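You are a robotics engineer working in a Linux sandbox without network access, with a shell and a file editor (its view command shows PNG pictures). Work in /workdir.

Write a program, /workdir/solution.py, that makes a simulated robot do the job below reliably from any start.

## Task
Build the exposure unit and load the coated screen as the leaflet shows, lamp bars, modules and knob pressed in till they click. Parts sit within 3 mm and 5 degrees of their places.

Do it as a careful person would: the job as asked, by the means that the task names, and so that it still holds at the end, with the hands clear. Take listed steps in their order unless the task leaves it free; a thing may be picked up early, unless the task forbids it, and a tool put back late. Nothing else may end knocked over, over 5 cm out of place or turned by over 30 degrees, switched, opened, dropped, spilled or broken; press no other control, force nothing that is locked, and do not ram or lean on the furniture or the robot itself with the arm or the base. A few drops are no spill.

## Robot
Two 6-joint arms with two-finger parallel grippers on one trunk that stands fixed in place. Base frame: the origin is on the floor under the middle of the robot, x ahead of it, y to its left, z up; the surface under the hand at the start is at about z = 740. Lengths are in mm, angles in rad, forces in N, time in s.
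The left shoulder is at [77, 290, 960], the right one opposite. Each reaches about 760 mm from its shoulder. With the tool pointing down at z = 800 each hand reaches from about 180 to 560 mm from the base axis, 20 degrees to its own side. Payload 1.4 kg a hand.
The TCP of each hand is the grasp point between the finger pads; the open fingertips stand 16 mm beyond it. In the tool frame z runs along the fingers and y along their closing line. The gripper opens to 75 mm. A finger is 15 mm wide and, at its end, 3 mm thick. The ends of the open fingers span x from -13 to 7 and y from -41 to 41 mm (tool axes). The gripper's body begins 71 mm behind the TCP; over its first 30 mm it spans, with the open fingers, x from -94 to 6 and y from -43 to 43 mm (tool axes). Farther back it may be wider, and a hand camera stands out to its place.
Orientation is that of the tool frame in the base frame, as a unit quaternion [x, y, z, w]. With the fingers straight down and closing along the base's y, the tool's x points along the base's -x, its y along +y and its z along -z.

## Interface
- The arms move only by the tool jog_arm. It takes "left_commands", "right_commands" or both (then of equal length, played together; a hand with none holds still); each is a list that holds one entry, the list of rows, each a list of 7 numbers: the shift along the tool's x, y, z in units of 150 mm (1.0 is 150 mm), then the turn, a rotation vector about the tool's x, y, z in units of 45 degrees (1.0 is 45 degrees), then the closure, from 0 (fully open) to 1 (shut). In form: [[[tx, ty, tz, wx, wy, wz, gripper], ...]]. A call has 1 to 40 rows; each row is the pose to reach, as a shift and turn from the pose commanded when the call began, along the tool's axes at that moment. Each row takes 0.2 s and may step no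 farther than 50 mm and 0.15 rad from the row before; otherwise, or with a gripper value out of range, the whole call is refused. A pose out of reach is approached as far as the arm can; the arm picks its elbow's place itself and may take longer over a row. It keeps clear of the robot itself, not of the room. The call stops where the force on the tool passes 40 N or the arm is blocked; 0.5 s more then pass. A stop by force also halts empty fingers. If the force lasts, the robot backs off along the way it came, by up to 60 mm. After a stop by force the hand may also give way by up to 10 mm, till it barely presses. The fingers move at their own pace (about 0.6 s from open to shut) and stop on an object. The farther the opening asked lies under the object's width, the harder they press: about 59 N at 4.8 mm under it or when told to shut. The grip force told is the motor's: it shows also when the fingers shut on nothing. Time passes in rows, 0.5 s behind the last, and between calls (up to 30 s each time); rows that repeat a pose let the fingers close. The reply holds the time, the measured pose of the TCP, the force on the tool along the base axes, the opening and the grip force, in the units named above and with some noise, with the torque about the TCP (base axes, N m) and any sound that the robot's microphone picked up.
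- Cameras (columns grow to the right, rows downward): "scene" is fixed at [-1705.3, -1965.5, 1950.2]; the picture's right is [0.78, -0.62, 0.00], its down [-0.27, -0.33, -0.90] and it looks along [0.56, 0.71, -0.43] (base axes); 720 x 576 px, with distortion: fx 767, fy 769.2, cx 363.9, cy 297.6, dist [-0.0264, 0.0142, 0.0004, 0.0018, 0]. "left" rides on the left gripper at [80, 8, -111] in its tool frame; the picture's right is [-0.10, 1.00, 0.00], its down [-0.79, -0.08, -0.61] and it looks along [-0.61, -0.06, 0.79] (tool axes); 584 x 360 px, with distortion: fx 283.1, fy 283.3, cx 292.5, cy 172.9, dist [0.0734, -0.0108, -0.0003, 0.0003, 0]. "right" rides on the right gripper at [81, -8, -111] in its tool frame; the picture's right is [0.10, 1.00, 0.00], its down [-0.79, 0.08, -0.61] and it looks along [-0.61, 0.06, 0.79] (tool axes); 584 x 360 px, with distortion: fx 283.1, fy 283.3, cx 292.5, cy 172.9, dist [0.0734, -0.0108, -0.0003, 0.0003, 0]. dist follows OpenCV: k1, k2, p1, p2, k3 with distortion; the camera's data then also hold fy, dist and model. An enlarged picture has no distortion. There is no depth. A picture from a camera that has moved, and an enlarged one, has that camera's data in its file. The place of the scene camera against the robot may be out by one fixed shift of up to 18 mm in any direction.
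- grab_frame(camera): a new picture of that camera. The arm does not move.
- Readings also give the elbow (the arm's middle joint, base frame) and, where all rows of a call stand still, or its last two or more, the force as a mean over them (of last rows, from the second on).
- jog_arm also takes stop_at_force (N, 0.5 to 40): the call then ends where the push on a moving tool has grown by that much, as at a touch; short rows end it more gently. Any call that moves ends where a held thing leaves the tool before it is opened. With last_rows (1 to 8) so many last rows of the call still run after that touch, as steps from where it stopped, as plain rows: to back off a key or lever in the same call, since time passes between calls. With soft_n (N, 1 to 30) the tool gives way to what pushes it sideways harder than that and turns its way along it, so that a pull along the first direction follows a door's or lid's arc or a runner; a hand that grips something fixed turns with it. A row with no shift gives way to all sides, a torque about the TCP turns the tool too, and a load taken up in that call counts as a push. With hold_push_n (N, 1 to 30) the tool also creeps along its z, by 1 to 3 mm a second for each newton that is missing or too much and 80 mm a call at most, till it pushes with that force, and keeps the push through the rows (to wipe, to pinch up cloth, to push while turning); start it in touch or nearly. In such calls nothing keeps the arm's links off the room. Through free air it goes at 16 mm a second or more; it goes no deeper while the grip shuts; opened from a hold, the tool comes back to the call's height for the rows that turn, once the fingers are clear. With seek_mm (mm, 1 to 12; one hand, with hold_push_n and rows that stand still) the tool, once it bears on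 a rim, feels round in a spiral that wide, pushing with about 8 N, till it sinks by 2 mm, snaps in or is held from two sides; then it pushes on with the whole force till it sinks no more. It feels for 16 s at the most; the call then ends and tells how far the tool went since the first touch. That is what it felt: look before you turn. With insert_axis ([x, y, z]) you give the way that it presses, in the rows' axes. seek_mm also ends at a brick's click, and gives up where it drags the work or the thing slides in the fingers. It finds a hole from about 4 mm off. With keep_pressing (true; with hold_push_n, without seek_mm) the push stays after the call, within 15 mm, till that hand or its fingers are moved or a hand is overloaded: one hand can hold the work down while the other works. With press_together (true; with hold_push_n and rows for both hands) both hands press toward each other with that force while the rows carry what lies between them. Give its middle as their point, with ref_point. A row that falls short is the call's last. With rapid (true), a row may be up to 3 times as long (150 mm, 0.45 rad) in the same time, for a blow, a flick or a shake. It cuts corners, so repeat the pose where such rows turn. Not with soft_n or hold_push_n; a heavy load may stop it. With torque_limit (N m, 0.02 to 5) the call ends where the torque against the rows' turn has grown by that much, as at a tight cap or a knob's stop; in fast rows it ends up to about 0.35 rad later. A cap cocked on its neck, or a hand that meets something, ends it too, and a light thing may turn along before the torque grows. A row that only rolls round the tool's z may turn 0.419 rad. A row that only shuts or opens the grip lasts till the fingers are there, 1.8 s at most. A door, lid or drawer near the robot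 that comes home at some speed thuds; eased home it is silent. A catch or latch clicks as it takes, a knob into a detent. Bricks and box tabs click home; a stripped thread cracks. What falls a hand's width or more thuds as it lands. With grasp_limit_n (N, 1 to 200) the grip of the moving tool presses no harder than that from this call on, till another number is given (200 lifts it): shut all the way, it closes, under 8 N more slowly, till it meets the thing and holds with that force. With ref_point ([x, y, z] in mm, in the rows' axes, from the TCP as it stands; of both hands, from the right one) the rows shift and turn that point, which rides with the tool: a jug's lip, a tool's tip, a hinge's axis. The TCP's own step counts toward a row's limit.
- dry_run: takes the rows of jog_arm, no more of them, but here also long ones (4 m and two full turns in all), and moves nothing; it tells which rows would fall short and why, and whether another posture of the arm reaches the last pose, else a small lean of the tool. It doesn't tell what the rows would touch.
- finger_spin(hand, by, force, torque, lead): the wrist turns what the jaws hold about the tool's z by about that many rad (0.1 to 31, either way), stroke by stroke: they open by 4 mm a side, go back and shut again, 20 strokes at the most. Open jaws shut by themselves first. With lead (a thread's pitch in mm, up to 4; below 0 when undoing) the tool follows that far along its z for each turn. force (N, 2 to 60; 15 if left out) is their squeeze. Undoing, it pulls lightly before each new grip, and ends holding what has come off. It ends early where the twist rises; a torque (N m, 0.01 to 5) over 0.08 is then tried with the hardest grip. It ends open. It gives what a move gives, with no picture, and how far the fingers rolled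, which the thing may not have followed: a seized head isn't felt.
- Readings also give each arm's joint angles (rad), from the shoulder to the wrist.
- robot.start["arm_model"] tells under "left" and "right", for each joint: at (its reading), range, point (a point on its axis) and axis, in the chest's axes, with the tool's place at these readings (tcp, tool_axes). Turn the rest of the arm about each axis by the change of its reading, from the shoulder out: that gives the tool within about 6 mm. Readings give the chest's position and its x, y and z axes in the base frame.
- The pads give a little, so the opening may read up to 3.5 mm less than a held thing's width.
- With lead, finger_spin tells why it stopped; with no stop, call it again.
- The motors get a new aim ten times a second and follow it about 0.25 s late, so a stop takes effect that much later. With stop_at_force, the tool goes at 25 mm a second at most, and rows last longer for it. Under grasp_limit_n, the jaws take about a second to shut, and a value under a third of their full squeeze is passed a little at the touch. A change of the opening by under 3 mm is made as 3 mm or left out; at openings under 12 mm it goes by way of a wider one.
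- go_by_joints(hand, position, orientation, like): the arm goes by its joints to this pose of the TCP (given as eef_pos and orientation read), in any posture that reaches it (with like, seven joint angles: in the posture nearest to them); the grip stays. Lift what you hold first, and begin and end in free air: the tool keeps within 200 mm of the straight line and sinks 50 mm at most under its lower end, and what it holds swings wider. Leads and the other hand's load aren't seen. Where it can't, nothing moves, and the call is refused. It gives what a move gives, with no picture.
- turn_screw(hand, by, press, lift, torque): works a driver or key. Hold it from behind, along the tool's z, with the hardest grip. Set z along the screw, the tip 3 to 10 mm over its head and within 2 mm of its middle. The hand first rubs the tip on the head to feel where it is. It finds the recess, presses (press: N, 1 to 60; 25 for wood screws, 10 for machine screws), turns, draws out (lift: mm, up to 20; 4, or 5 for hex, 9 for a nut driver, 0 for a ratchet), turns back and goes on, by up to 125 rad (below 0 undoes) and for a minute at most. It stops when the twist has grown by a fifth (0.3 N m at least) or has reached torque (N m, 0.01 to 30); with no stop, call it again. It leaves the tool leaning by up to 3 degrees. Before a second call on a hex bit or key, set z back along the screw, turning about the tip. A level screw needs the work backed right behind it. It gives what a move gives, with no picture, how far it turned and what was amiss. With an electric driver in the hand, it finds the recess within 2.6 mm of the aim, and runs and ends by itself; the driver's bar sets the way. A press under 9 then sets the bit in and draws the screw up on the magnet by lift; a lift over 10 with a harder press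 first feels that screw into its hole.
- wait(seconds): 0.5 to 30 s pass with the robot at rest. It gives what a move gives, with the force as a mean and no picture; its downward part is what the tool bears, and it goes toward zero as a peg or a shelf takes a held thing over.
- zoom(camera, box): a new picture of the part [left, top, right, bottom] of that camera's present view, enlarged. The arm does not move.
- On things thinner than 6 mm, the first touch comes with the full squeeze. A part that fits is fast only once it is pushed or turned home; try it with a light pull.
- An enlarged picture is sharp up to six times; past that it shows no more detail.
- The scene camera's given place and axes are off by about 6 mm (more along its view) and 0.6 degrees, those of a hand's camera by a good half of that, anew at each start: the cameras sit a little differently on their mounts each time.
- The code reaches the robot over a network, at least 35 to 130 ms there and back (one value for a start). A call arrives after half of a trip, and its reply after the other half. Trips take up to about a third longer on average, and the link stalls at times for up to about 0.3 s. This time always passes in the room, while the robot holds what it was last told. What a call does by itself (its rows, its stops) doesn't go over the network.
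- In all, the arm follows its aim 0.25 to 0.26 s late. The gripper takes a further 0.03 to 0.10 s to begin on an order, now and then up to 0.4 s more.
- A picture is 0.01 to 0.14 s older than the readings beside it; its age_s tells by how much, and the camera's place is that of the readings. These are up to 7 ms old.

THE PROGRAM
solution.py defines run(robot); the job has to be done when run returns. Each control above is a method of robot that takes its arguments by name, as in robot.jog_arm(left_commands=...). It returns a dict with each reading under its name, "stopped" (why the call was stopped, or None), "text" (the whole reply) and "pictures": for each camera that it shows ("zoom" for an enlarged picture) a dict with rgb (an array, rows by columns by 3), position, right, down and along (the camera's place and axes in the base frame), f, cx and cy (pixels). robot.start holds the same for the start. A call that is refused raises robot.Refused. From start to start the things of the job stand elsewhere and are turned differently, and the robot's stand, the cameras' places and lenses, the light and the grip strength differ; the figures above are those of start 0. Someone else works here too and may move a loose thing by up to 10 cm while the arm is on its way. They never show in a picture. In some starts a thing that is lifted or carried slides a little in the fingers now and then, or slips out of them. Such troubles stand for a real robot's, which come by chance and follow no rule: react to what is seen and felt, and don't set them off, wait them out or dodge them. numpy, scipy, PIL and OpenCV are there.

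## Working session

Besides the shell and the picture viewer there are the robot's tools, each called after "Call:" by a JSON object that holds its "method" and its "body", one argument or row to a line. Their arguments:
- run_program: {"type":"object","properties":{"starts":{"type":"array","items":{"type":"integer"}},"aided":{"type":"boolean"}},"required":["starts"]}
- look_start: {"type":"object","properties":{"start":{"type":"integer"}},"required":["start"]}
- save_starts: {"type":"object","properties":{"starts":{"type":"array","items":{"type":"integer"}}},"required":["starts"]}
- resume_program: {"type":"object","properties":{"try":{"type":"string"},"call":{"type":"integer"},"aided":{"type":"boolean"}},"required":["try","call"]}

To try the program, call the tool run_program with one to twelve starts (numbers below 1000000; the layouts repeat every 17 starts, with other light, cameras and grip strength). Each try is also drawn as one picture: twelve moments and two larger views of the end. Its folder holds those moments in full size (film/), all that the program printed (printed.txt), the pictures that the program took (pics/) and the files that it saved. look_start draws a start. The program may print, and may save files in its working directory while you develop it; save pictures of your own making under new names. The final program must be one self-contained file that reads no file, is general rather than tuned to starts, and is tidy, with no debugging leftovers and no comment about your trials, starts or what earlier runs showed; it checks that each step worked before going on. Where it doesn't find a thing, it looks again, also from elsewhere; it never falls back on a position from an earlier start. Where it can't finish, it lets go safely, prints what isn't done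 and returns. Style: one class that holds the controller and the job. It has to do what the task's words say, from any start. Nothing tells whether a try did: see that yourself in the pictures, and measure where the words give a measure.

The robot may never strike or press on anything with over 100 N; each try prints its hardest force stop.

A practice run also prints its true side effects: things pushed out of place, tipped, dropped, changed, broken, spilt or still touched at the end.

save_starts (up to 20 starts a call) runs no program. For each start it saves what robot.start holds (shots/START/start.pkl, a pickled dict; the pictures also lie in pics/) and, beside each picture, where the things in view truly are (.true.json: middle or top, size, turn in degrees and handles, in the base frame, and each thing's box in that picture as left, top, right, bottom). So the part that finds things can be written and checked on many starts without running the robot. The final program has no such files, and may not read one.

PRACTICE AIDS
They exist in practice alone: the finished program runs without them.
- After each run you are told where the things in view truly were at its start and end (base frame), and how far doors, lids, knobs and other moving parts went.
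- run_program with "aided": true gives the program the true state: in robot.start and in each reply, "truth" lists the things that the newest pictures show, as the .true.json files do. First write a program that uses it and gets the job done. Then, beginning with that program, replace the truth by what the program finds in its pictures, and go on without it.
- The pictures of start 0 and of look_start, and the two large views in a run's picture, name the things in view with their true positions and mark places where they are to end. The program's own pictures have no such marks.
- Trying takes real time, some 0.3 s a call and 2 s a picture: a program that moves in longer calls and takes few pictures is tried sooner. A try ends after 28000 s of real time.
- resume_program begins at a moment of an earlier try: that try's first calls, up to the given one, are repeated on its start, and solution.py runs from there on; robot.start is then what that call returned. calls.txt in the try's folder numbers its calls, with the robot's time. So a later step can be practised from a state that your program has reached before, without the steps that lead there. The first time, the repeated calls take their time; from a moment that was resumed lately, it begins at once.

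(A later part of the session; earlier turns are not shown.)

```bash
cd /workdir; cat dev.py; cat src/d_core.py
```

```text
# ---- dev only
import pickle,time,traceback,sys,os,functools
np.set_printoptions(precision=2,suppress=True,linewidth=170)
KIND={'exposure unit case':'case','lamp bar':'bar','cooling fan':'fan','lamp driver':'driver','timer knob':'knob','switch module':'switch','corner post':'post','framed glass pane':'pane','coated screen':'screen','pressure pad':'pad','ring weight':'weight'}
LOG=open('log.txt','w');DEV=Record(R=None,B=None,depth=0,shots=[],states={})
import builtins
def log(*a): builtins.print(DEV.R.n,' '.join(' '.join(map(str,a)).replace('[ ','[').replace('. ',' ').replace('.0,','').replace('.0]',']').replace(' ]',']').split()),file=LOG,flush=True)
def tilt(T): return np.degrees(np.arccos(np.clip(T[2,2],-1,1)))
def pdesc(T,kind=None): return '%s y%.1f T%.1f'%((apply(T,SHAPES[kind].centre) if kind else T[:3,3]).round(1),heading(T[:3,0]),tilt(T))
def d6(A,B,p=(0,0,0)): return (difference(A,B,p)*[1,1,1,57.3,57.3,57.3]).round(1)
class Rec:
    def __init__(s,r): s.r=r;s.start=r.start;s.Refused=r.Refused;s.n=0;s.t=0;s.truth=[]
    def __getattr__(s,name):
        def f(**k):
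            s.n+=1;r=getattr(s.r,name)(**k);s.t=r.get('time_s',s.t);s.truth=r.get('truth',s.truth)
            if name!='zoom':
                s.last=r;x=[l for l in r['text'].split('\n') if not l.startswith(('left','right','chest','time','stops so far'))]
                if x:log('   >>',x)
            elif 'heard' in r['text']:log('>>zoom',r['text'][-60:])
            return r
        return f
def truth(kind,p):
    t=min([t for t in DEV.R.truth if KIND.get(t['name'])==kind],key=lambda t:norm(p-t['centre']),default=None)
    return '' if t is None else 'true %s y%d T%d'%(t['centre'],t['yaw'],t['tilt'])
def shot(tag,f):
    for m in f.matches: DEV.shots.append((DEV.R.n,tag,m.picture.n,m.pixels.astype(np.float32),m.crisp.astype(np.float16)))
PICS={}
def hook(name,before=None,after=None):
    f=getattr(ExposureUnitBuilder,name)
    def g(s,*a,**k):
        if before:before(s,*a,**k)
        DEV.depth+=1
        try:r=f(s,*a,**k)
        except Setback as e:
            if not getattr(e,'seen',0):log('SETBACK in',name,e);e.seen=1
            raise
        finally:DEV.depth-=1
        if after:after(s,r,*a,**k)
        return r
    setattr(ExposureUnitBuilder,name,g)
def st(x): T=x['tool'];return '%s@%s tilt%d ask%d m%d'%(HANDS[x['arm']][0],T[:3,3].round().astype(int),180-tilt(T),np.degrees(np.arcsin(abs(T[2,1]))),x['margin'])
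def keep(s,*a,**k):
    if not any(arm.held for arm in s.arms.values()): DEV.states[DEV.R.n]=pickle.dumps({k:v for k,v in vars(s).items() if k!='robot'});log('-- state')
def snapped(s,p,*a,**k): p.n=DEV.R.n;PICS[p.n]=(cv2.imencode('.jpg',p.rgb[...,::-1],[1,97])[1],p.arm.name,p.q,p.width,p.focal,p.centre)
def held(s,arm): return (d6(s.place_of(arm.held),DEV.goal) if getattr(DEV,'goal',None) is not None else pdesc(s.place_of(arm.held)),truth(arm.held.kind,s.place_of(arm.held)[:3,3])) if arm.held else (tool_pose(arm,arm.q)[:3,3],)
hook('snap',None,snapped)
hook('fit_one',keep);hook('line_up',None,lambda s,*a:log('lined'));hook('shift_case',lambda s,g:(keep(s),log('move_case',pdesc(s.case.T),'->',pdesc(g))))
hook('inspect',None,lambda s,f,kind,T:(log('inspect',kind,'%.2f'%f.score,pdesc(f.T,kind),truth(kind,f.T[:3,3])),shot('inspect '+kind,f)))
hook('find_case',None,lambda s,r:log('case',pdesc(s.case.T),truth('case',X)))
hook('choose',None,lambda s,P,*a:P and log('plan',P.thing.kind,'%.1f'%P.cost,st(P.pick),'->',st(P.put),'' if P.seat is not None else 'STAGE'))
hook('refit',None,lambda s,f,p,t,*a,**k:(setattr(DEV,'rs',f.score),((t is s.case or t.seat is not None) and f.score>.65 and abs(d6(f.T,s.place_of(t))).max()<3) or log('refit',t.kind,'%.2f n%d'%(f.score,f.sought),d6(f.T,s.place_of(t),SHAPES[t.kind].centre)),shot(t.kind,f)))
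def rel(kind,p):
    c=[t for t in DEV.R.truth if KIND.get(t['name'])=='case'];ts=[t for t in DEV.R.truth if KIND.get(t['name'])==kind]
    return min([((rz(-c[0]['yaw'])@np.subtract(t['centre'],c[0]['centre']))[:2]-p[:2]).round(1) for t in ts],key=norm) if c and ts else '?'
hook('check_seated',None,lambda s,r,t,seat:log('stack' if s.loading else 'check',*['%s %s true %s'%(o.kind,(o.seat-seat)[:2+(o is t),3].round(1),rel(o.kind,seat[:,3])) for o in s.seated('screen','pad','weight') or [t]],'%.2f'%DEV.rs))
hook('correct',lambda s,arm,m,p:arm.held or log('correct',(m*[1,1,1,57.3,57.3,57.3]).round(1)))
hook('grip',lambda s,*a:setattr(DEV,'goal',None),lambda s,r,arm,t,*a:log('picked',t.kind,'w',arm.width,'sag',d6(tool_pose(arm,arm.q),tool_pose(arm,arm.aim))))
def mg(s,r,arm,ps,grounded=False):
    p=ps[-1];T=tool_pose(arm,p.q)@r;f=fit(s.views([p],arm.held.kind,T,arm.held),SHAPES[arm.held.kind],T,stiffness(*[.01]*6),(.4,));shot('held',f);d=d6(r,arm.grasp,apply(inv(arm.grasp),PADS))
    if grounded or abs(d).max()>.45 or f.score<.6 or len(ps)>1:log('grasp%d %.2f n%d'%(len(ps),f.score,f.sought),d)
hook('fit_grasp',None,mg)
hook('sight_seat',None,lambda s,g,arm,*a:(setattr(DEV,'goal',g),arm.held and log('see %.2f'%DEV.rs,*held(s,arm))))
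hook('bear',None,lambda s,r,arm,F:log('bear %.0f'%F[2],*held(s,arm),'F',np.round(DEV.R.last[arm.name+'_ft_force']).astype(int),*[F[:2].round()]*int(norm(F[:2])>1)))
for n in('insert','set_down','find_again','travel'):hook(n,None if n=='travel' else functools.partial(lambda n,s,*a:log(n),n))
print=lambda *a:log('PRINT',*a) if str(a[0]).startswith('Trying') else (log('PRINT',*a),sys.stdout.write(a[0]+'\n'))
def dev_run(robot,job):
    R=DEV.R=Rec(robot);t=time.process_time();B=DEV.B=ExposureUnitBuilder.__new__(ExposureUnitBuilder)
    try:
        if 'RESUME' in globals():
            run_dir,n=RESUME;vars(B).update(pickle.loads(pickle.load(open(f'/workdir/runs/{run_dir}/dev.pkl','rb'))['states'][n]));B.robot=R;R.n=n;vars(B).setdefault('loading',B.case.kind=='unit');B.case.kind='case';vars(B).setdefault('clicked',False);[vars(a).setdefault('wall',720) for a in B.arms.values()]
        else:B.__init__(R)
        job(B)
    except Exception: traceback.print_exc(file=sys.stdout);traceback.print_exc(file=LOG)
    log('end; cpu %.0f'%(time.process_time()-t));pickle.dump(dict(shots=DEV.shots,pics=PICS,states=DEV.states),open('dev.pkl','wb'))
def run(robot): dev_run(robot,globals().get('JOB',lambda B:B.run()))
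hook('set_opening',None,lambda s,r,arm,o,*a:o or log('shut w',arm.width,'want',getattr(DEV,'want',0),'at',tool_pose(arm,arm.q)[:3,3].round(1),'truth',truth(DEV.kind,tool_pose(arm,arm.q)[:3,3]) if hasattr(DEV,'kind') else ''))
hook('grip',lambda s,arm,t,st:(setattr(DEV,'want',round(float(st['width']),1)),setattr(DEV,'kind',t.kind)))
class Setback(Exception):
    """A step did not work as meant."""


class Failure(Exception):
    """A step did not work however often it was tried."""


# A fit or a plan that is left with nothing to work on counts as a setback too.
SETBACKS = (Setback, ValueError, cv2.error)


class ExposureUnitBuilder:
    """Controller and job."""

    def __init__(self, robot):
        self.robot = robot
        self.arms = {}
        start = robot.start
        for hand in HANDS:
            self.arms[hand] = Record(name=hand, links=read_links(start['arm_model'][hand], start['chest position']),
                                     error=ERROR_MEAN.copy(), calibrated=False, astray=False, held=None, grasp=None,
                                     source=None, point=PADS, wall=720)
        self.chance = np.random.default_rng(0)
        self.clicked = False
        self.setbacks = 0
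        self.loading = False
        self.case = None
        self.unchecked = None
        self.things = []
        self.fixtures = []
        self.take_readings(start)
        for hand, arm in self.arms.items():
            camera = start['pictures'][hand]
            axes = Rotation.from_matrix(np.array([camera['right'], camera['down'], camera['along']]).T).as_matrix()
            self.rebase(arm)
            arm.mount = arm.eye = inv(arm.command) @ pose(axes, camera['position'])
            arm.opening = arm.width
            arm.lens = Record(size=np.array(np.shape(camera['rgb'])[1::-1]), focal=camera['f'],
                              centre=np.array([camera['cx'], camera['cy']]))

    # ------------------------------------------------------------ readings and pictures

    def call(self, control, **arguments):
        try:
            reply = getattr(self.robot, control)(**arguments)
        except self.robot.Refused as refusal:
            raise Setback(f'{control} was refused: {refusal}') from refusal
        for sound in re.findall(r'\b(click|snap|pop)', reply['text']):
            self.clicked = sound != 'pop'
        return reply

    def take_readings(self, reply):
        for hand, arm in self.arms.items():
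            arm.angles = list(reply[hand + '_joint angles'])
            arm.q = (np.array(arm.angles)[arm.links.used] - arm.links.zero) * arm.links.signs
            arm.width = reply[hand + '_width']

    @staticmethod
    def rebase(arm):
        """Takes the measured pose as the commanded one, as the robot does at the start and after a stop."""
        arm.command, arm.aim, arm.trim, arm.push = forward(arm.links, arm.q), arm.q, np.zeros(6), np.zeros(3)

    def snap(self, arm, point=None, radius=0):
        """A picture of the whole view, or enlarged on a ball round a point."""
        middle = half = arm.lens.size / 2
        if point is not None:
            seen = apply(inv(camera_pose(arm, arm.q, arm.error)), point)
            half = half * np.clip(arm.lens.focal * radius * norm(seen) / max(seen[2], 30) ** 2 / half[1], .2, 1)
            middle = np.clip(project(arm.lens, seen), half, arm.lens.size - half)
        reply = self.call('zoom', camera=arm.name, box=np.r_[middle - half, middle + half].round().astype(int).tolist())
        return self.develop(arm, reply['pictures']['zoom'])

    def develop(self, arm, data):
        """A picture with its camera's true pose and a mask over the hand."""
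        rgb = np.asarray(data['rgb'])
        picture = Record(arm=arm, rgb=rgb, image=cv2.GaussianBlur(rgb.astype(np.float32), (0, 0), .8),
                         focal=data['f'], centre=np.array([data['cx'], data['cy']]) - .5, width=arm.width, q=arm.q)
        return self.register(picture)

    @staticmethod
    def register(picture):
        arm = picture.arm
        picture.T = camera_pose(arm, picture.q, arm.error)
        picture.frame = np.ones(picture.image.shape[:2], np.uint8)
        picture.frame[4:-4, 4:-4] = 0
        picture.frame[max(0, int(picture.centre[1] + .3 * picture.focal)):] = 1
        picture.mask = picture.frame.copy()
        for s in (-1, 1):
            for half in FINGER_HALVES:
                corners = apply(inv(arm.eye), (half + picture.width / 2 * Y) * [1, s, 1])
                cover(picture.mask, picture, corners, 1.3 if arm.calibrated else 7)
        return picture

    # ------------------------------------------------------------ calibration

    def sight_case(self, picture, guess=None, doubt=8):
        """Fits the case to one picture, anywhere or within doubt degrees of a guess; notes it in the picture."""
        if guess is None:
            turns, region = pose(rz(np.arange(0, 360, 5))), np.array([[250, -250], [720, 450]])
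        else:
            turns = pose(rz(heading(guess[:3, 0]) + np.arange(-doubt, doubt + 1, 4)))
            region = guess[:2, 3] + (64 + 2 * doubt) * np.array([[-1], [1]])
        seated = [thing for thing in self.things if thing.seat is not None]
        model, (x, _, z) = (SHAPES['pane'], LOADING[0][1][0]) if self.loading else (shape(*case_body()), np.zeros(3))
        lowered = Record(**{**vars(picture), 'T': shift(-z * Z) @ picture.T})
        prior = stiffness(30, 30, 3, .7, .7, 10) if seated else stiffness(30, 30, 30, 6, 6, 10)

        def trial(T, *coarse):
            hiders = [(SHAPES[thing.kind], inv(T @ thing.seat) @ picture.T) for thing in seated]
            found = fit([(picture, hiders, inv(picture.T))], SHAPES['unit' if self.loading else 'case'], T, prior,
                        (*coarse, 3, 2, 1.2, .7, .4), levelled(T, TABLE))
            return [found] * bool(found.score > (.62 if seated else .75) and found.share > (.12 if seated else .28))

        fits = trial(guess, 5) if seated and guess is not None else []
        for _, T in scan(lowered, picture.mask, model, turns, region, 6)[:3]:
            if seated or not fits:
                fits += trial(levelled(T @ shift(-x * X), TABLE), 10, 7, 5)
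        # The frames of the load lie so close together that a fit may take one for the other.
        for _ in range(2 * bool(self.loading and fits)):
            T = levelled(max(fits, key=lambda found: found.merit).T, TABLE)
            fits += [found for move in lattice([-11, 0, 11], [-11, 0, 11], [0]) for found in trial(T @ shift(move))]
        best = max(fits, key=lambda found: found.merit, default=None)
        picture.sighting = best and Record(T=inv(picture.T) @ best.T, information=best.information)
        return best and best.T

    def solve_arms(self, pictures):
        """Finds the errors of both arms that make all sightings agree on one case, flat on the table."""
        groups, centre, count = [], SHAPES['case'].centre, len(ERROR_MEAN)
        noise = np.linalg.inv(stiffness(.6, .6, .4, .07, .07, .12))
        for arm in self.arms.values():
            own = [picture for picture in pictures if picture.arm is arm and picture.sighting]
            if own:
                spread = np.linalg.inv([picture.sighting.information for picture in own]) + noise
                groups.append((arm, np.array([picture.q for picture in own]),
                               np.array([picture.sighting.T for picture in own]),
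                               np.linalg.inv(np.linalg.cholesky(spread))))
                rough = own[-1].T @ own[-1].sighting.T

        def misfit(x):
            case, terms = pose(rz(x[2]), (x[0], x[1], TABLE)), [x[3:]]
            for (arm, q, seen, weight), error in zip(groups, x[3:].reshape(-1, count)):
                T = camera_pose(arm, q, ERROR_MEAN + ERROR_SPREAD * error) @ seen
                off = np.c_[apply(T, centre) - apply(case, centre), rotvec(T[:, :3, :3] @ case[:3, :3].T)]
                off = (weight @ off[..., None])[..., 0]
                terms.append((off / (1 + (off ** 2).sum(1, keepdims=True) / 30) ** .35).ravel())
            return np.concatenate(terms)

        x = least_squares(misfit, np.r_[rough[:2, 3], heading(rough[:3, 0]), np.zeros(count * len(groups))]).x
        for group, error in zip(groups, x[3:].reshape(-1, count)):
            group[0].error = ERROR_MEAN + ERROR_SPREAD * error
        self.case = Record(kind='case', T=pose(rz(x[2]), (x[0], x[1], TABLE)), seat=None)
        for picture in pictures:
            self.register(picture)

    def solve_eye(self, arm, pictures):
        """Finds the camera's place on the hand from the outline of the open fingers."""
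        views = [(Record(**{**vars(picture), 'mask': picture.frame}), [], inv(arm.mount))
                 for picture in pictures if picture.arm is arm and picture.width > 72]
        model, prior = open_fingers(), stiffness(4, 3, 5, .3, .3, .3)
        fits = [fit(views, model, shift(guess), prior, (4, 3, 2, 1, .6, .4), np.eye(4))
                for guess in ((0, 0, 0), (-6, 0, 8), (6, 0, -8), (0, 5, 0), (0, -5, 0))]
        best = max(fits, key=lambda found: found.merit)
        if best.score < .6:
            raise Setback(f'the {arm.name} camera does not show its fingers clearly')
        arm.eye, arm.calibrated = inv(best.T) @ arm.mount, True
```

```bash
cd /workdir; cat src/h_handle.py | head -290
```

```text
    # ------------------------------------------------------------ handling parts

    def refit(self, pictures, thing, *spread, bare=False):
        """Fits a thing near its known pose, the case with its pane unless bare; spreads as in stiffness."""
        T, model = self.place_of(thing), SHAPES['unit' if thing is self.case and self.loading and not bare else thing.kind]
        views = self.views(pictures, thing.kind, T, thing)
        fits = [fit(views, model, T, stiffness(*spread), (*coarse, 1.2, .7, .5, .4)) for coarse in ((), (4, 2.8, 1.8))]
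        return max(fits, key=lambda found: found.merit - (norm((found.T - T)[:2, 3]) / spread[0]) ** 2)

    def correct(self, arm, miss, pivot):
        """Moves the hand's aim by what a point of it was seen to miss."""
        self.settle(arm, nudged(tool_pose(arm, arm.aim), miss, pivot))

    def close_up(self, arm, thing):
        model = SHAPES[thing.kind]
        return self.snap(arm, apply(self.place_of(thing), model.centre), norm(model.size) / 2 + 12)

    def grip(self, arm, thing, stance):
        """Steers the fingers round a part by sight, shuts them, and measures how it sits between them."""
        model, down = SHAPES[thing.kind], way_in(stance['tool'])
        gap = min(45, apply(thing.T, model.corners)[:, 2].max() + 24 - stance['tool'][2, 3])
        round_from_above = not PARTS[thing.kind].period and abs(thing.T[2, 2]) > .9
        self.call_up(arm)
        arm.opening = min(75, stance['width'] + stance['margin'])
        self.approach(arm, shift(-gap * down) @ stance['tool'])
        for _ in range(3):
            found = self.refit([self.close_up(arm, thing)], thing, 5, 5, .7, .5, .5, .1 if round_from_above else 4)
            if found.score < (.55 if norm((found.T - thing.T)[:2, 3]) < 4 else .64):
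                raise Setback(f'the {thing.kind} is no longer where it was')
            tool = found.T @ inv(thing.T) @ stance['tool']
            miss = difference(shift(-gap * down) @ tool, tool_pose(arm, arm.q), PADS)
            self.correct(arm, miss, PADS)
            if norm(miss[:2]) < stance['margin'] / 4:
                break
        if thing.seat is not None:
            self.case.T = shift((found.T - thing.T)[:3, 3] * [1, 1, 0]) @ self.case.T
        self.step(arm, (gap - 5) * down, 6)
        self.creep(arm, tool, down)
        if down @ (tool - tool_pose(arm, arm.q))[:3, 3] > 7:
            for other in self.things:
                other.unsure |= other.seat is None and norm((other.T - thing.T)[:2, 3]) < 90 + SHAPES[other.kind].size[0] / 2
            self.slide(arm, shift(-(gap + 10) * down) @ tool)
            raise Setback(f'something is in the way to the {thing.kind}')
        self.set_opening(arm, 0, 4)
        if not -np.clip(.11 * stance['width'], 3.8, 5) < arm.width - stance['width'] < 3:
            raise Setback(f'the fingers did not get the {thing.kind}')
        along_pads = difference(inv(tool_pose(arm, arm.q)) @ tool, np.eye(4), PADS) * [1, 0, 1, 0, 1, 0]
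        arm.held, arm.grasp, thing.seat = thing, nudged(np.eye(4), along_pads, PADS) @ stance['grasp'], None
        arm.grasp = self.fit_grasp(arm, [self.close_up(arm, thing)], grounded=True)
        arm.point = apply(arm.grasp, model.centre)

    def lift(self, arm):
        part = PARTS[arm.held.kind]
        self.step(arm, 8 * Z, 3, part.weight * Z)
        self.step(arm, max(30, part.entry) * Z)

    def let_go(self, arm, margin=8):
        """Opens the fingers and draws them out."""
        if arm.held:
            arm.held.T, arm.held = self.place_of(arm.held), None
        self.set_opening(arm, min(75, arm.width + margin + 2))
        arm.point = PADS
        self.step(arm, -35 * way_in(tool_pose(arm, arm.aim)), 7, np.zeros(3))

    def land(self, arm, move):
        """Lowers the held part onto what is under it, and hands its weight over."""
        self.step(arm, move, 2.5)
        self.play(arm, [arm.aim] * 2, push=np.zeros(3))

    def fit_grasp(self, arm, pictures, grounded=False):
        """Fits the held part between the pads, where pictures tell little about its distance.

        While it stands on the ground its height is known; afterwards a change has to show clearly to be believed."""
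        thing, tools = arm.held, [tool_pose(arm, picture.q) for picture in pictures]
        model, down = SHAPES[thing.kind], way_in(tools[0]) @ tools[0][:3, :3]
        views = [self.views([picture], thing.kind, tool @ arm.grasp, thing, tool)[0] for picture, tool in zip(pictures, tools)]
        level = np.cross(Y, down)

        def trial(doubt, slides, turns, *guesses):
            turns = np.diag(turns) * DEG
            modes = np.block([[np.diag(slides) @ [level, Y, down], np.zeros((3, 3))],
                              [np.cross(turns, apply(arm.grasp, model.centre) - PADS), turns]])
            fits = [fit(views, model, guess @ arm.grasp, np.linalg.inv(modes.T @ modes),
                        (2.5, 1.7, 1.2, .7, .5, .4), arm.grasp) for guess in (np.eye(4), *guesses)]
            return [(found.merit - doubt * len(views), found) for found in fits]

        if grounded:
            trials = trial(0, (3, .5, .1), (.5, .5, .7), *shift(np.outer([-3, 3], level)))
        else:
            trials = [*trial(0, (.03, .1, .03), (.1, .1, .1)),
                      *trial(4, (.03, .1, 4), (.1, .1, .1), *shift(np.outer([-3, 3, 7], down))),
                      *trial(35 if thing.kind == 'fan' else 13, (2 if model.size[0] > 100 else .03, .5, 2), (2, 5, 1),
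                             *(about(PADS, ry(swing)) for swing in (-18, -8, 8, 18))),
                      *trial(35 if thing.kind == 'fan' else 15, (4, .3, 6), (1, 2, .5),
                             *shift(lattice([-3, 3], [0], [0, 6]) @ [level, Y, down]))]
            if thing.kind in ('pane', 'screen'):
                trials += trial(2.5, (3, .1, .03), (.1, .1, .1), *shift(np.outer([-3, 3], level)))
        found = max(trials, key=lambda entry: entry[0])[1]
        return found.T if found.score > (.5 if grounded else .65 if model.size[0] > 60 else .85) else arm.grasp

    def check_grasp(self, arm):
        """Follows a part that has slid in the fingers; as what lies behind it can feign that, it has to show from three places."""
        pictures, corners = [self.close_up(arm, arm.held)], SHAPES[arm.held.kind].corners
        grasp = self.fit_grasp(arm, pictures)
        if norm(apply(grasp, corners) - apply(arm.grasp, corners), axis=1).max() > 1:
            tool = tool_pose(arm, arm.aim)
            moves = [25 * Z, 25 * Z + 20 * unit((arm.links.base - tool[:3, 3]) @ tool[:3, 1] * tool[:3, 1] * [1, 1, 0])]
            for move in moves:
                self.step(arm, move)
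                pictures.append(self.close_up(arm, arm.held))
            grasp = self.fit_grasp(arm, pictures)
            for move in moves[::-1]:
                self.step(arm, -move)
        arm.grasp = grasp

    def set_down(self, arm, stance):
        """Puts the held part on the bench; one that is to drop from an edge onto its face is pressed down a little."""
        self.travel(arm, readings_for(arm, shift(25 * Z) @ stance['tool']))
        self.check_grasp(arm)
        self.settle(arm, shift(10 * Z) @ stance['tool'] @ stance['grasp'] @ inv(arm.grasp))
        self.land(arm, -12.5 * Z)
        if stance['margin'] == NARROW[0][1]:
            self.step(arm, -3 * Z, 1, -3 * Z)
        self.let_go(arm, stance['margin'])

    def draw_nearer(self, thing):
        """Draws a part that lies too far off for a grasp toward the robot, with the shut fingertips on its top."""
        model, heights = SHAPES[thing.kind], self.obstacles().far
        top = np.r_[apply(thing.T, model.centre)[:2], apply(thing.T, model.corners)[:, 2].max()]
        arm = self.nearest_arm(top)
        way = (arm.links.base - top) * [1, 1, 0]
        far, way = norm(way) > 630, unit(way)
        tools = np.array([pose(rz(heading(-way)) @ ry(-lean) @ DOWN @ rz(roll), top) @ shift(-TIPS)
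                          for lean in range(40, 71, 5) for roll in (90, -90)])
        room = np.min([self.clearance(arm, shift(pull * way) @ tools, heights) for pull in (0, 60)], axis=0)
        tools = tools[(room > 0) & (self.leeway(arm, readings_for(arm, tools)) > .1)]
        if not far or not len(tools):
            return
        self.call_up(arm)
        arm.opening = 0
        self.approach(arm, shift(25 * Z) @ tools[0])
        found = self.refit([self.close_up(arm, thing)], thing, 5, 5, .7, .5, .5, 4)
        over = shift((found.T - thing.T)[:3, 3] + 20 * Z) @ tools[0]
        self.correct(arm, difference(over, tool_pose(arm, arm.q), TIPS), TIPS)
        self.step(arm, -20 * Z, 4)
        self.bear(arm, -9 * Z)
        self.step(arm, 60 * way, 3, 6 * way - 9 * Z)
        self.bear(arm, np.zeros(3))
        self.step(arm, 35 * Z, 7)
        self.set_opening(arm, 75)
        thing.T = shift(40 * way) @ thing.T

    def seated(self, *kinds):
        return [thing for kind in kinds for thing in self.things if thing.kind == kind and thing.seat is not None]

    def landmarks(self):
        """What tells where the case is; the last is the nearest to the work."""
        return [self.case, *self.seated('pane')] if self.loading else [self.case]

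    def sight_seat(self, arm, seat):
        """Looks past the held part for its place, and follows the case by what shows of it."""
        radius = max(norm(SHAPES[arm.held.kind].size[:2]) / 2 + 45, 120 * self.loading)
        picture, goal = self.snap(arm, self.place_of(arm.held)[:3, 3], radius), None
        for mark in self.landmarks():
            found = self.refit([picture], mark, 3, 3, 1, .3, .3, 1.5)
            if found.score > .55 and found.sought > 20:
                goal = found.T @ inv(self.place_of(mark)) @ self.case.T @ seat
                self.case.T = levelled(goal, TABLE + seat[2, 3]) @ inv(seat)
        if goal is None:
            raise Setback('the case is no longer where it was')
        return goal

    def line_up(self, arm, seat, aside):
        """Steers the held part by sight to just over its place, and returns how far over."""
        thing, part = arm.held, PARTS[arm.held.kind]
        foot = lattice([-.5, .5], [-.5, .5], [0]) * SHAPES[thing.kind].size * bool(part.period)
        for look in range(7):
            goal = shift((part.entry + HOVER) * Z + aside) @ self.sight_seat(arm, seat)
            off = apply(goal, foot) - apply(self.place_of(thing), foot)
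            if norm(off[:, :2], axis=1).max() < .5 + .15 * look and np.abs(off[:, 2]).max() < 3:
                return HOVER - off[:, 2].mean()
            miss = difference(goal, self.place_of(thing))
            self.correct(arm, miss * (1 if norm(miss[:3]) > 4 else .6), arm.grasp[:3, 3])
        return HOVER

    def press_home(self, arm, goal, most):
        """Presses harder and harder until the part clicks; if it does not, takes it higher, clear of the socket's rim."""
        thing, width = arm.held, arm.width
        for force in np.linspace(9, most, 5):
            if not self.clicked:
                self.bear(arm, -force * Z)
        self.bear(arm, -4 * Z)
        in_socket = (inv(goal) @ self.place_of(thing))[2, 3] < 5
        self.bear(arm, np.zeros(3))
        tool, rise = tool_pose(arm, arm.q), SHAPES[thing.kind].size[2] + 2.5 - apply(inv(arm.grasp), PADS)[2]
        if in_socket and not self.clicked:
            self.set_opening(arm, width + 6)
            self.creep(arm, shift(min(rise, 2.8) * Z) @ tool, Z)
        if in_socket and not self.clicked:
            self.set_opening(arm, 0)
            arm.grasp = shift((tool - tool_pose(arm, arm.q))[2, 3] * tool[2, :3]) @ arm.grasp
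            if arm.width < width / 2:
                raise Setback(f'the fingers lost the {thing.kind}')
        return self.clicked

    def within_play(self, kind, seat, play):
        """A seat, brought this near to the middle of the seated part under it and turned with that."""
        base = self.seated(kind)[0].seat
        x, y, z = (inv(base) @ seat)[:3, 3]
        return base @ shift((*np.clip([x, y], -play, play), z))

    def lower(self, arm, seat, landed=0):
        """Steers a part that has play in its place down to the very middle of it; tells whether it got down."""
        thing, limit, near = arm.held, np.inf, .6 if landed else 1
        if thing.kind == 'screen':
            seat, near = self.within_play('pane', seat, 1.2), near + .4
        for _ in range(12):
            miss = difference(self.sight_seat(arm, seat), self.place_of(thing))[:3]
            height, aside = -miss[2], np.clip(.6 * miss, -3, 3) * [1, 1, 0]
            if height > limit:
                return False
            if height > 11:
                self.step(arm, aside - 9 * Z, 2.5)
                limit = height - 2
                continue
            if landed and norm(miss[:2]) < near + .15 * landed:
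                break
            if landed:
                self.step(arm, 9 * Z, 3, PARTS[thing.kind].weight * Z)
                self.correct(arm, np.r_[aside - 2 * Z, 0, 0, 0], PADS)
            self.land(arm, -7 * Z if landed else aside - (max(height, 0) + 1.5) * Z)
            landed, limit = landed + 1, 2.7 if thing.kind == 'screen' else 7
        return True

    def sink(self, arm, goal):
        """Lowers a part onto its pins by stages; tells whether it followed all the way."""
        height = np.inf
        while True:
            before, height = height, (inv(goal) @ self.place_of(arm.held))[2, 3]
            if height < 8:
                self.land(arm, -(max(height, 0) + 1.5) * Z)
                return True
            if height > before - 2:
                return False
            self.step(arm, -7 * Z, 2.5)

    def insert(self, arm, seat):
        """Puts the held part into its place; where it lands on the rim, that tells its true distance for the next try."""
        thing, part, most = arm.held, PARTS[arm.held.kind], 26
        mouth, middle = part.entry - (1.8 if part.clicks else 3), seat
        if self.loading:
            below, play = {'screen': ('pane', .4), 'pad': ('screen', 1), 'weight': ('pad', 0)}[thing.kind]
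            seat = self.within_play(below, seat, play)
        self.approach(arm, shift((part.entry + 15) * Z) @ self.case.T @ seat @ inv(arm.grasp))
        ahead = unit(np.cross(tool_pose(arm, arm.q)[:3, 1], Z))
        for along, across in ((0, 0), (0, 0), (1, 0), (-1, 0), (0, 1), (0, -1), (2, 0), (-2, 0)):
            self.check_grasp(arm)
            gap = self.line_up(arm, seat, 1.1 * (along * ahead + across * np.cross(Z, ahead)))
            for depth in (gap + 7.5, 3, 3)[:1 if part.clicks else 3]:
                self.step(arm, -depth * Z, 2)
                if part.clicks:
                    self.bear(arm, -4 * Z)
                goal = self.sight_seat(arm, seat)
                *aside, height = (inv(goal) @ self.place_of(thing))[:3, 3]
                if height < mouth or norm(aside) > 1.5:
                    break
            if part.clicks and (height < mouth or height < part.entry + 1 and norm(aside) < 1.2 or self.clicked):
                self.step(arm, -max(height, 0) * Z, 4)
                if self.press_home(arm, goal, most):
                    return
                most = min(most + 3, 33)
            elif height < mouth and (self.lower(arm, middle) if self.loading else self.sink(arm, goal)):
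                return
            elif SHAPES[thing.kind].size[1] < 45:
                ray, height = arm.eye[:3, 3] - arm.grasp[:3, 3], (inv(goal) @ self.place_of(thing))[2, 3]
                ray /= max(.4 * norm(ray), tool_pose(arm, arm.q)[2, :3] @ ray)
                arm.grasp = shift(np.clip(part.entry - .5 - height, -3, 3) * ray) @ arm.grasp
            self.bear(arm, part.weight * Z)
            self.step(arm, (part.entry + HOVER + 4 - (inv(goal) @ self.place_of(thing))[2, 3]) * Z, 4)
            self.settle(arm, shift((part.entry + HOVER) * Z) @ goal @ inv(arm.grasp))
        raise Setback(f'the {thing.kind} does not go in')

    def check_seated(self, thing, seat):
        """Measures from several sides whether a part sits in its place, and where it and the loose ones under it sit."""
        middle = SHAPES[thing.kind].centre
        pictures = self.look_round(apply(self.place_of(thing), middle), 70 if thing.kind == 'post' else 105, 2 + self.loading)
        for mark, spread in zip(self.landmarks(), ((6, 6, 3, .7, .7, 2), (3, 3, 3, .7, .7, 1.5))):
            fits = [self.refit([picture], mark, *spread) for picture in pictures]
            for picture, found in zip(pictures, fits):
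                picture.T = self.place_of(mark) @ inv(found.T) @ picture.T
```

```bash
cd /workdir; cat src/h_handle.py | tail -n +291
```

```text
            pictures = [picture for picture, found in zip(pictures, fits) if found.score > .55]
            if len(pictures) < 2:
                raise Setback('the case is no longer where it was')
        for glass in self.landmarks()[1:]:
            # The pane has play on the posts and may have been nudged.
            before = self.place_of(glass)
            seen = inv(self.refit(pictures, self.case, 2, 2, .05, .01, .01, 1, bare=True).T) @ before
            glass.seat = levelled(nudged(glass.seat, .7 * difference(seen, glass.seat), (0, 0, 0)), PANE)
            for picture in pictures:
                picture.T = self.place_of(glass) @ inv(before) @ picture.T
        found = self.refit(pictures, thing, 3, 3, 3, 1.5, 1.5, 3)
        off = difference(inv(self.case.T) @ found.T, seat, middle)
        aside, proud = 9 if self.loading else 3, 6 if thing.kind in ('pad', 'weight') else 3
        if found.score < .5 or norm(off[:2]) > aside or off[2] > proud or norm(off[3:5]) > 4 * DEG:
            thing.T, thing.seat = found.T, None
            raise Setback(f'the {thing.kind} does not sit in its place')
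        for other in self.seated('screen', 'pad', 'weight') or [thing]:
            found = self.refit(pictures, other, 1.5, 1.5, .2, .1, .1, 1.5) if self.loading else found
            other.seat = levelled(inv(self.case.T) @ found.T, other.seat[2, 3])

    def centre(self, plan):
        """Checks a part that was let go in its place, and sets it anew as long as the load sits off the middle.

        A screen that has been shoved aside is pushed back with what lies in it."""
        arm, thing, aim = plan.arm, plan.thing, plan.seat
        for attempt in range(6):
            self.check_seated(thing, plan.seat)
            offs = [(other.seat - plan.seat)[:3, 3] * [1, 1, 0] for other in self.seated('screen', 'pad', 'weight')]
            limits = np.minimum(2.3, np.array([1.7, 1.5, 1.4]) + .15 * attempt)
            if all(norm(off) < limit for off, limit in zip(offs, limits)) or attempt == 5:
                return
            thing.T, aim = self.place_of(thing), shift(-.5 * np.mean(offs[1:] or offs, axis=0)) @ aim
            plan.put['tool'] = thing.T @ inv(plan.put['grasp'])
            self.grip(arm, thing, plan.put)
            if len(offs) > 1 and norm(offs[0]) > limits[0]:
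                play = 2.6 if thing.kind == 'pad' else 3.6
                self.lower(arm, shift(-play * np.sign(offs[0]) * (np.abs(offs[0]) > 1)) @ aim, 1)
            self.lower(arm, aim, 1)
            thing.seat = plan.seat
            self.let_go(arm)

    # ------------------------------------------------------------ moving the case

    def lane(self, goal):
        """The room that the case sweeps on its way to a goal."""
        block = shape(box(0, 0, 296, 206, 0, 40, 'plain'))
        return [(block, nudged(self.case.T, share * difference(goal, self.case.T), (0, 0, 0))) for share in np.linspace(0, 1, 7)]

    def working_place(self):
        """The nearest place between the mats to which the case can be drawn."""
        fixed = height_map([(SHAPES[fixture.kind], fixture.T) for fixture in self.fixtures]) > TABLE + 1
        front = apply(self.case.T, SHAPES['case'].corners)[:, 0].min()
        farthest = min(front - self.bench()[0, 0] + 25, self.case.T[0, 3] - 345)
        moves = [shift((-pull, aside, 0)) @ self.case.T for pull in np.arange(farthest, 20, -20) for aside in (0, 10, -10, 20, -20)]
        touched = (fixed & (height_map(self.lane(self.case.T)[:1]) > TABLE + 1)).sum()
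        return next((goal for goal in moves if (fixed & (height_map(self.lane(goal)) > TABLE + 1)).sum() <= touched), self.case.T)

    def rim_hold(self, goal):
        """The arm and the tool's pose on the case's rim, nearly in line with its weight, that serve best for a move."""
        obstacles, options = self.obstacles(self.case), []
        holds = [pose(rz(turned + flip) @ DOWN @ ry(lean), (*point, RIM - 1.5 + abs(lean) / 15)) @ shift(-PADS)
                 for turned, point in [*((0, (x, y)) for x in range(-40, 21, 10) for y in (-93.5, 93.5)),
                                       *((90, (-138.5, y)) for y in range(-40, 41, 10))]
                 for flip in (0, 180) for lean in range(-30, 31, 10)]
        T = self.case.T @ np.array(holds)
        out_of_line = (apply(T, PADS) - apply(self.case.T, (25, 0, 0)))[:, 1]
        for arm in self.arms.values():
            leeway = np.min([self.leeway(arm, readings_for(arm, shift(up * Z) @ end @ holds))
                             for end in (self.case.T, goal) for up in (0, 50)], axis=0)
            room = np.min([headroom(obstacles.wide, fingers_at(T, 18)), self.clearance(arm, T, obstacles.far),
                           self.clearance(arm, goal @ holds, obstacles.far)], axis=0)
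            cost = (np.abs(out_of_line) / 15 + 5 * (1 + T[:, 2, 2]) + 12 * np.maximum(0, .4 - leeway)
                    + 100 * ((room < 0) | (leeway < 0)))
            options.append((cost.min(), arm, holds[cost.argmin()]))
        cost, arm, hold = min(options, key=lambda option: option[0])
        if cost >= 100:
            raise Setback('the case cannot be taken by its rim')
        return arm, hold

    def slide_case(self, goal):
        """Slides the case by its rim, with a push that grows until it keeps up."""
        if norm((goal - self.case.T)[:2, 3]) < 15:
            return
        self.find_case()
        arm, hold = self.rim_hold(goal)
        self.call_up(arm)
        arm.opening = 18
        self.approach(arm, shift(25 * Z) @ self.case.T @ hold)
        found = self.refit([self.snap(arm)], self.case, 5, 5, 1.5, .3, .3, 2)
        if found.score < .55:
            raise Setback('the case is no longer where it was')
        self.correct(arm, difference(shift(20 * Z) @ found.T @ hold, tool_pose(arm, arm.q), PADS), PADS)
        self.step(arm, -22 * Z, 5)
        self.set_opening(arm, 0)
        if not 1.5 < arm.width < 6:
            raise Setback('the fingers did not get the rim')
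        start, way, force = tool_pose(arm, arm.q), (goal - self.case.T)[:3, 3], 5
        for _ in range(30):
            gone = (tool_pose(arm, arm.q) - start)[:3, 3] @ unit(way)
            self.case.T = levelled(shift(gone * unit(way)) @ found.T, TABLE)
            if gone > norm(way) + 2:
                break
            behind = (tool_pose(arm, arm.aim) - start)[:3, 3] @ unit(way) - gone
            force = np.clip(force + .12 * (behind - 3), 0, 24)
            self.slide(arm, shift(min(gone + 18, norm(way) + 10) * unit(way)) @ start, 3, force * unit(way))
        self.bear(arm, np.zeros(3))
        self.let_go(arm, 13)
        self.find_case()

    # ------------------------------------------------------------ the job

    def free_hand(self, arm):
        """Puts what the hand still holds back where it took it, unless it has clicked in, and opens the fingers."""
        if arm.opening and not arm.held:
            return
        source, arm.source = arm.source, None
        self.bear(arm, np.zeros(3))
        if arm.held and source and self.clicked:
            arm.held.seat = source.seat
        elif arm.held and source and not arm.opening and arm.width > 6:
            self.lift(arm)
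            return self.set_down(arm, source.pick)
        self.let_go(arm, 14)

    def recover(self):
        """Frees the hands and looks how things stand."""
        for arm in self.arms.values():
            self.free_hand(arm)
        self.find_case()
        for thing in [thing for thing in self.things if thing.unsure and thing.seat is None]:
            self.find_again(thing)

    def persist(self, action, *arguments):
        """Does an action, and again after each setback."""
        for self.setbacks in range(10):
            try:
                if self.setbacks and self.things:
                    self.recover()
                return action(*arguments)
            except SETBACKS as setback:
                print(f'Trying again, as {setback}.')
        raise Failure

    def advance(self, things, seats=(), keep_free=()):
        """Takes the handiest of some loose parts one hop toward a seat, or out of the way."""
        plan = self.choose(things, seats, keep_free)
        if plan is None:
            things[0].unsure = True
            self.draw_nearer(things[0])
            raise Setback(f'there was no way to take the {things[0].kind}')
        thing, arm = plan.thing, plan.arm
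        thing.unsure, arm.source, self.clicked = True, plan, False
        self.grip(arm, thing, plan.pick)
        self.lift(arm)
        if plan.seat is None:
            self.set_down(arm, plan.put)
            self.find_again(thing)
            return
        self.insert(arm, plan.seat)
        thing.seat, arm.source = plan.seat, None
        self.unchecked = None if PARTS[thing.kind].clicks else plan
        self.let_go(arm)
        if PARTS[thing.kind].clicks and not self.clicked:
            thing.seat = None
            raise Setback(f'the {thing.kind} came loose again')

    def fit_one(self, kind, places):
        """Brings one part of a kind nearer to its place or into it, and checks it there."""
        if self.unchecked and self.unchecked.thing.seat is None:
            self.unchecked = None
        if not self.unchecked and self.open_seats(kind, places):
            if self.missing(kind) == len(self.open_seats(kind, places)):
                self.take_stock([kind])
            things = [thing for thing in self.things if thing.kind == kind and thing.seat is None]
            if not things:
                raise Setback(f'a {kind} is not to be found')
            self.advance(things, self.open_seats(kind, places))
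        if self.unchecked:
            self.centre(self.unchecked)
            self.unchecked = None

    def open_seats(self, kind, places):
        taken = [thing.seat[:3, 3] for thing in self.things if thing.kind == kind and thing.seat is not None]
        return [shift(place) for place in places if all(norm(place - other) > 10 for other in taken)]

    def install(self, steps):
        for kind, places in steps:
            for _ in range(8 + 4 * len(places)):
                if self.open_seats(kind, places):
                    self.persist(self.fit_one, kind, places)
            if self.open_seats(kind, places):
                raise Failure

    def shift_case(self, goal):
        """Clears the way of the case and slides it there; where that fails, the job goes on with the case as it stands."""
        if norm((goal - self.case.T)[:2, 3]) < 15:
            return
        lane = self.lane(goal)
        swept = height_map(lane) > TABLE + 1

        def clear_and_slide():
            for _ in range(12):
                things = [thing for thing in self.things
                          if thing.seat is None and swept[map_index(apply(thing.T, SHAPES[thing.kind].edges['point']))].any()]
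                if not things:
                    return self.slide_case(goal)
                self.advance(things, (), lane)

        try:
            self.persist(clear_and_slide)
        except Failure:
            print('The case could not be moved.')
            self.recover()

    def build(self):
        self.persist(self.take_stock, PARTS, self.persist(self.survey))
        home = self.case.T
        self.shift_case(self.working_place())
        self.install(FITTING)
        way = (home - self.case.T)[:3, 3]
        self.shift_case(shift(max(0, norm(way) - 28) * unit(way)) @ self.case.T)
        self.install(LOADING[:1])
        self.loading = True
        self.install(LOADING[1:])

    def run(self):
        try:
            self.build()
        except SETBACKS as setback:
            print(f'Giving up, as {setback}.')
        except Failure:
            print('Giving up.')
        for arm in list(self.arms.values()) * 3:
            try:
                self.free_hand(arm)
                self.park(arm)
            except SETBACKS as setback:
                print(f'While clearing the hands, {setback}.')
        undone = [f'{len(self.open_seats(*step))} x {step[0]}' for step in FITTING + LOADING if self.open_seats(*step)]
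        print('Not in place: ' + ', '.join(undone) if undone else 'The unit is built and the screen is loaded.')


def run(robot):
    ExposureUnitBuilder(robot).run()
```

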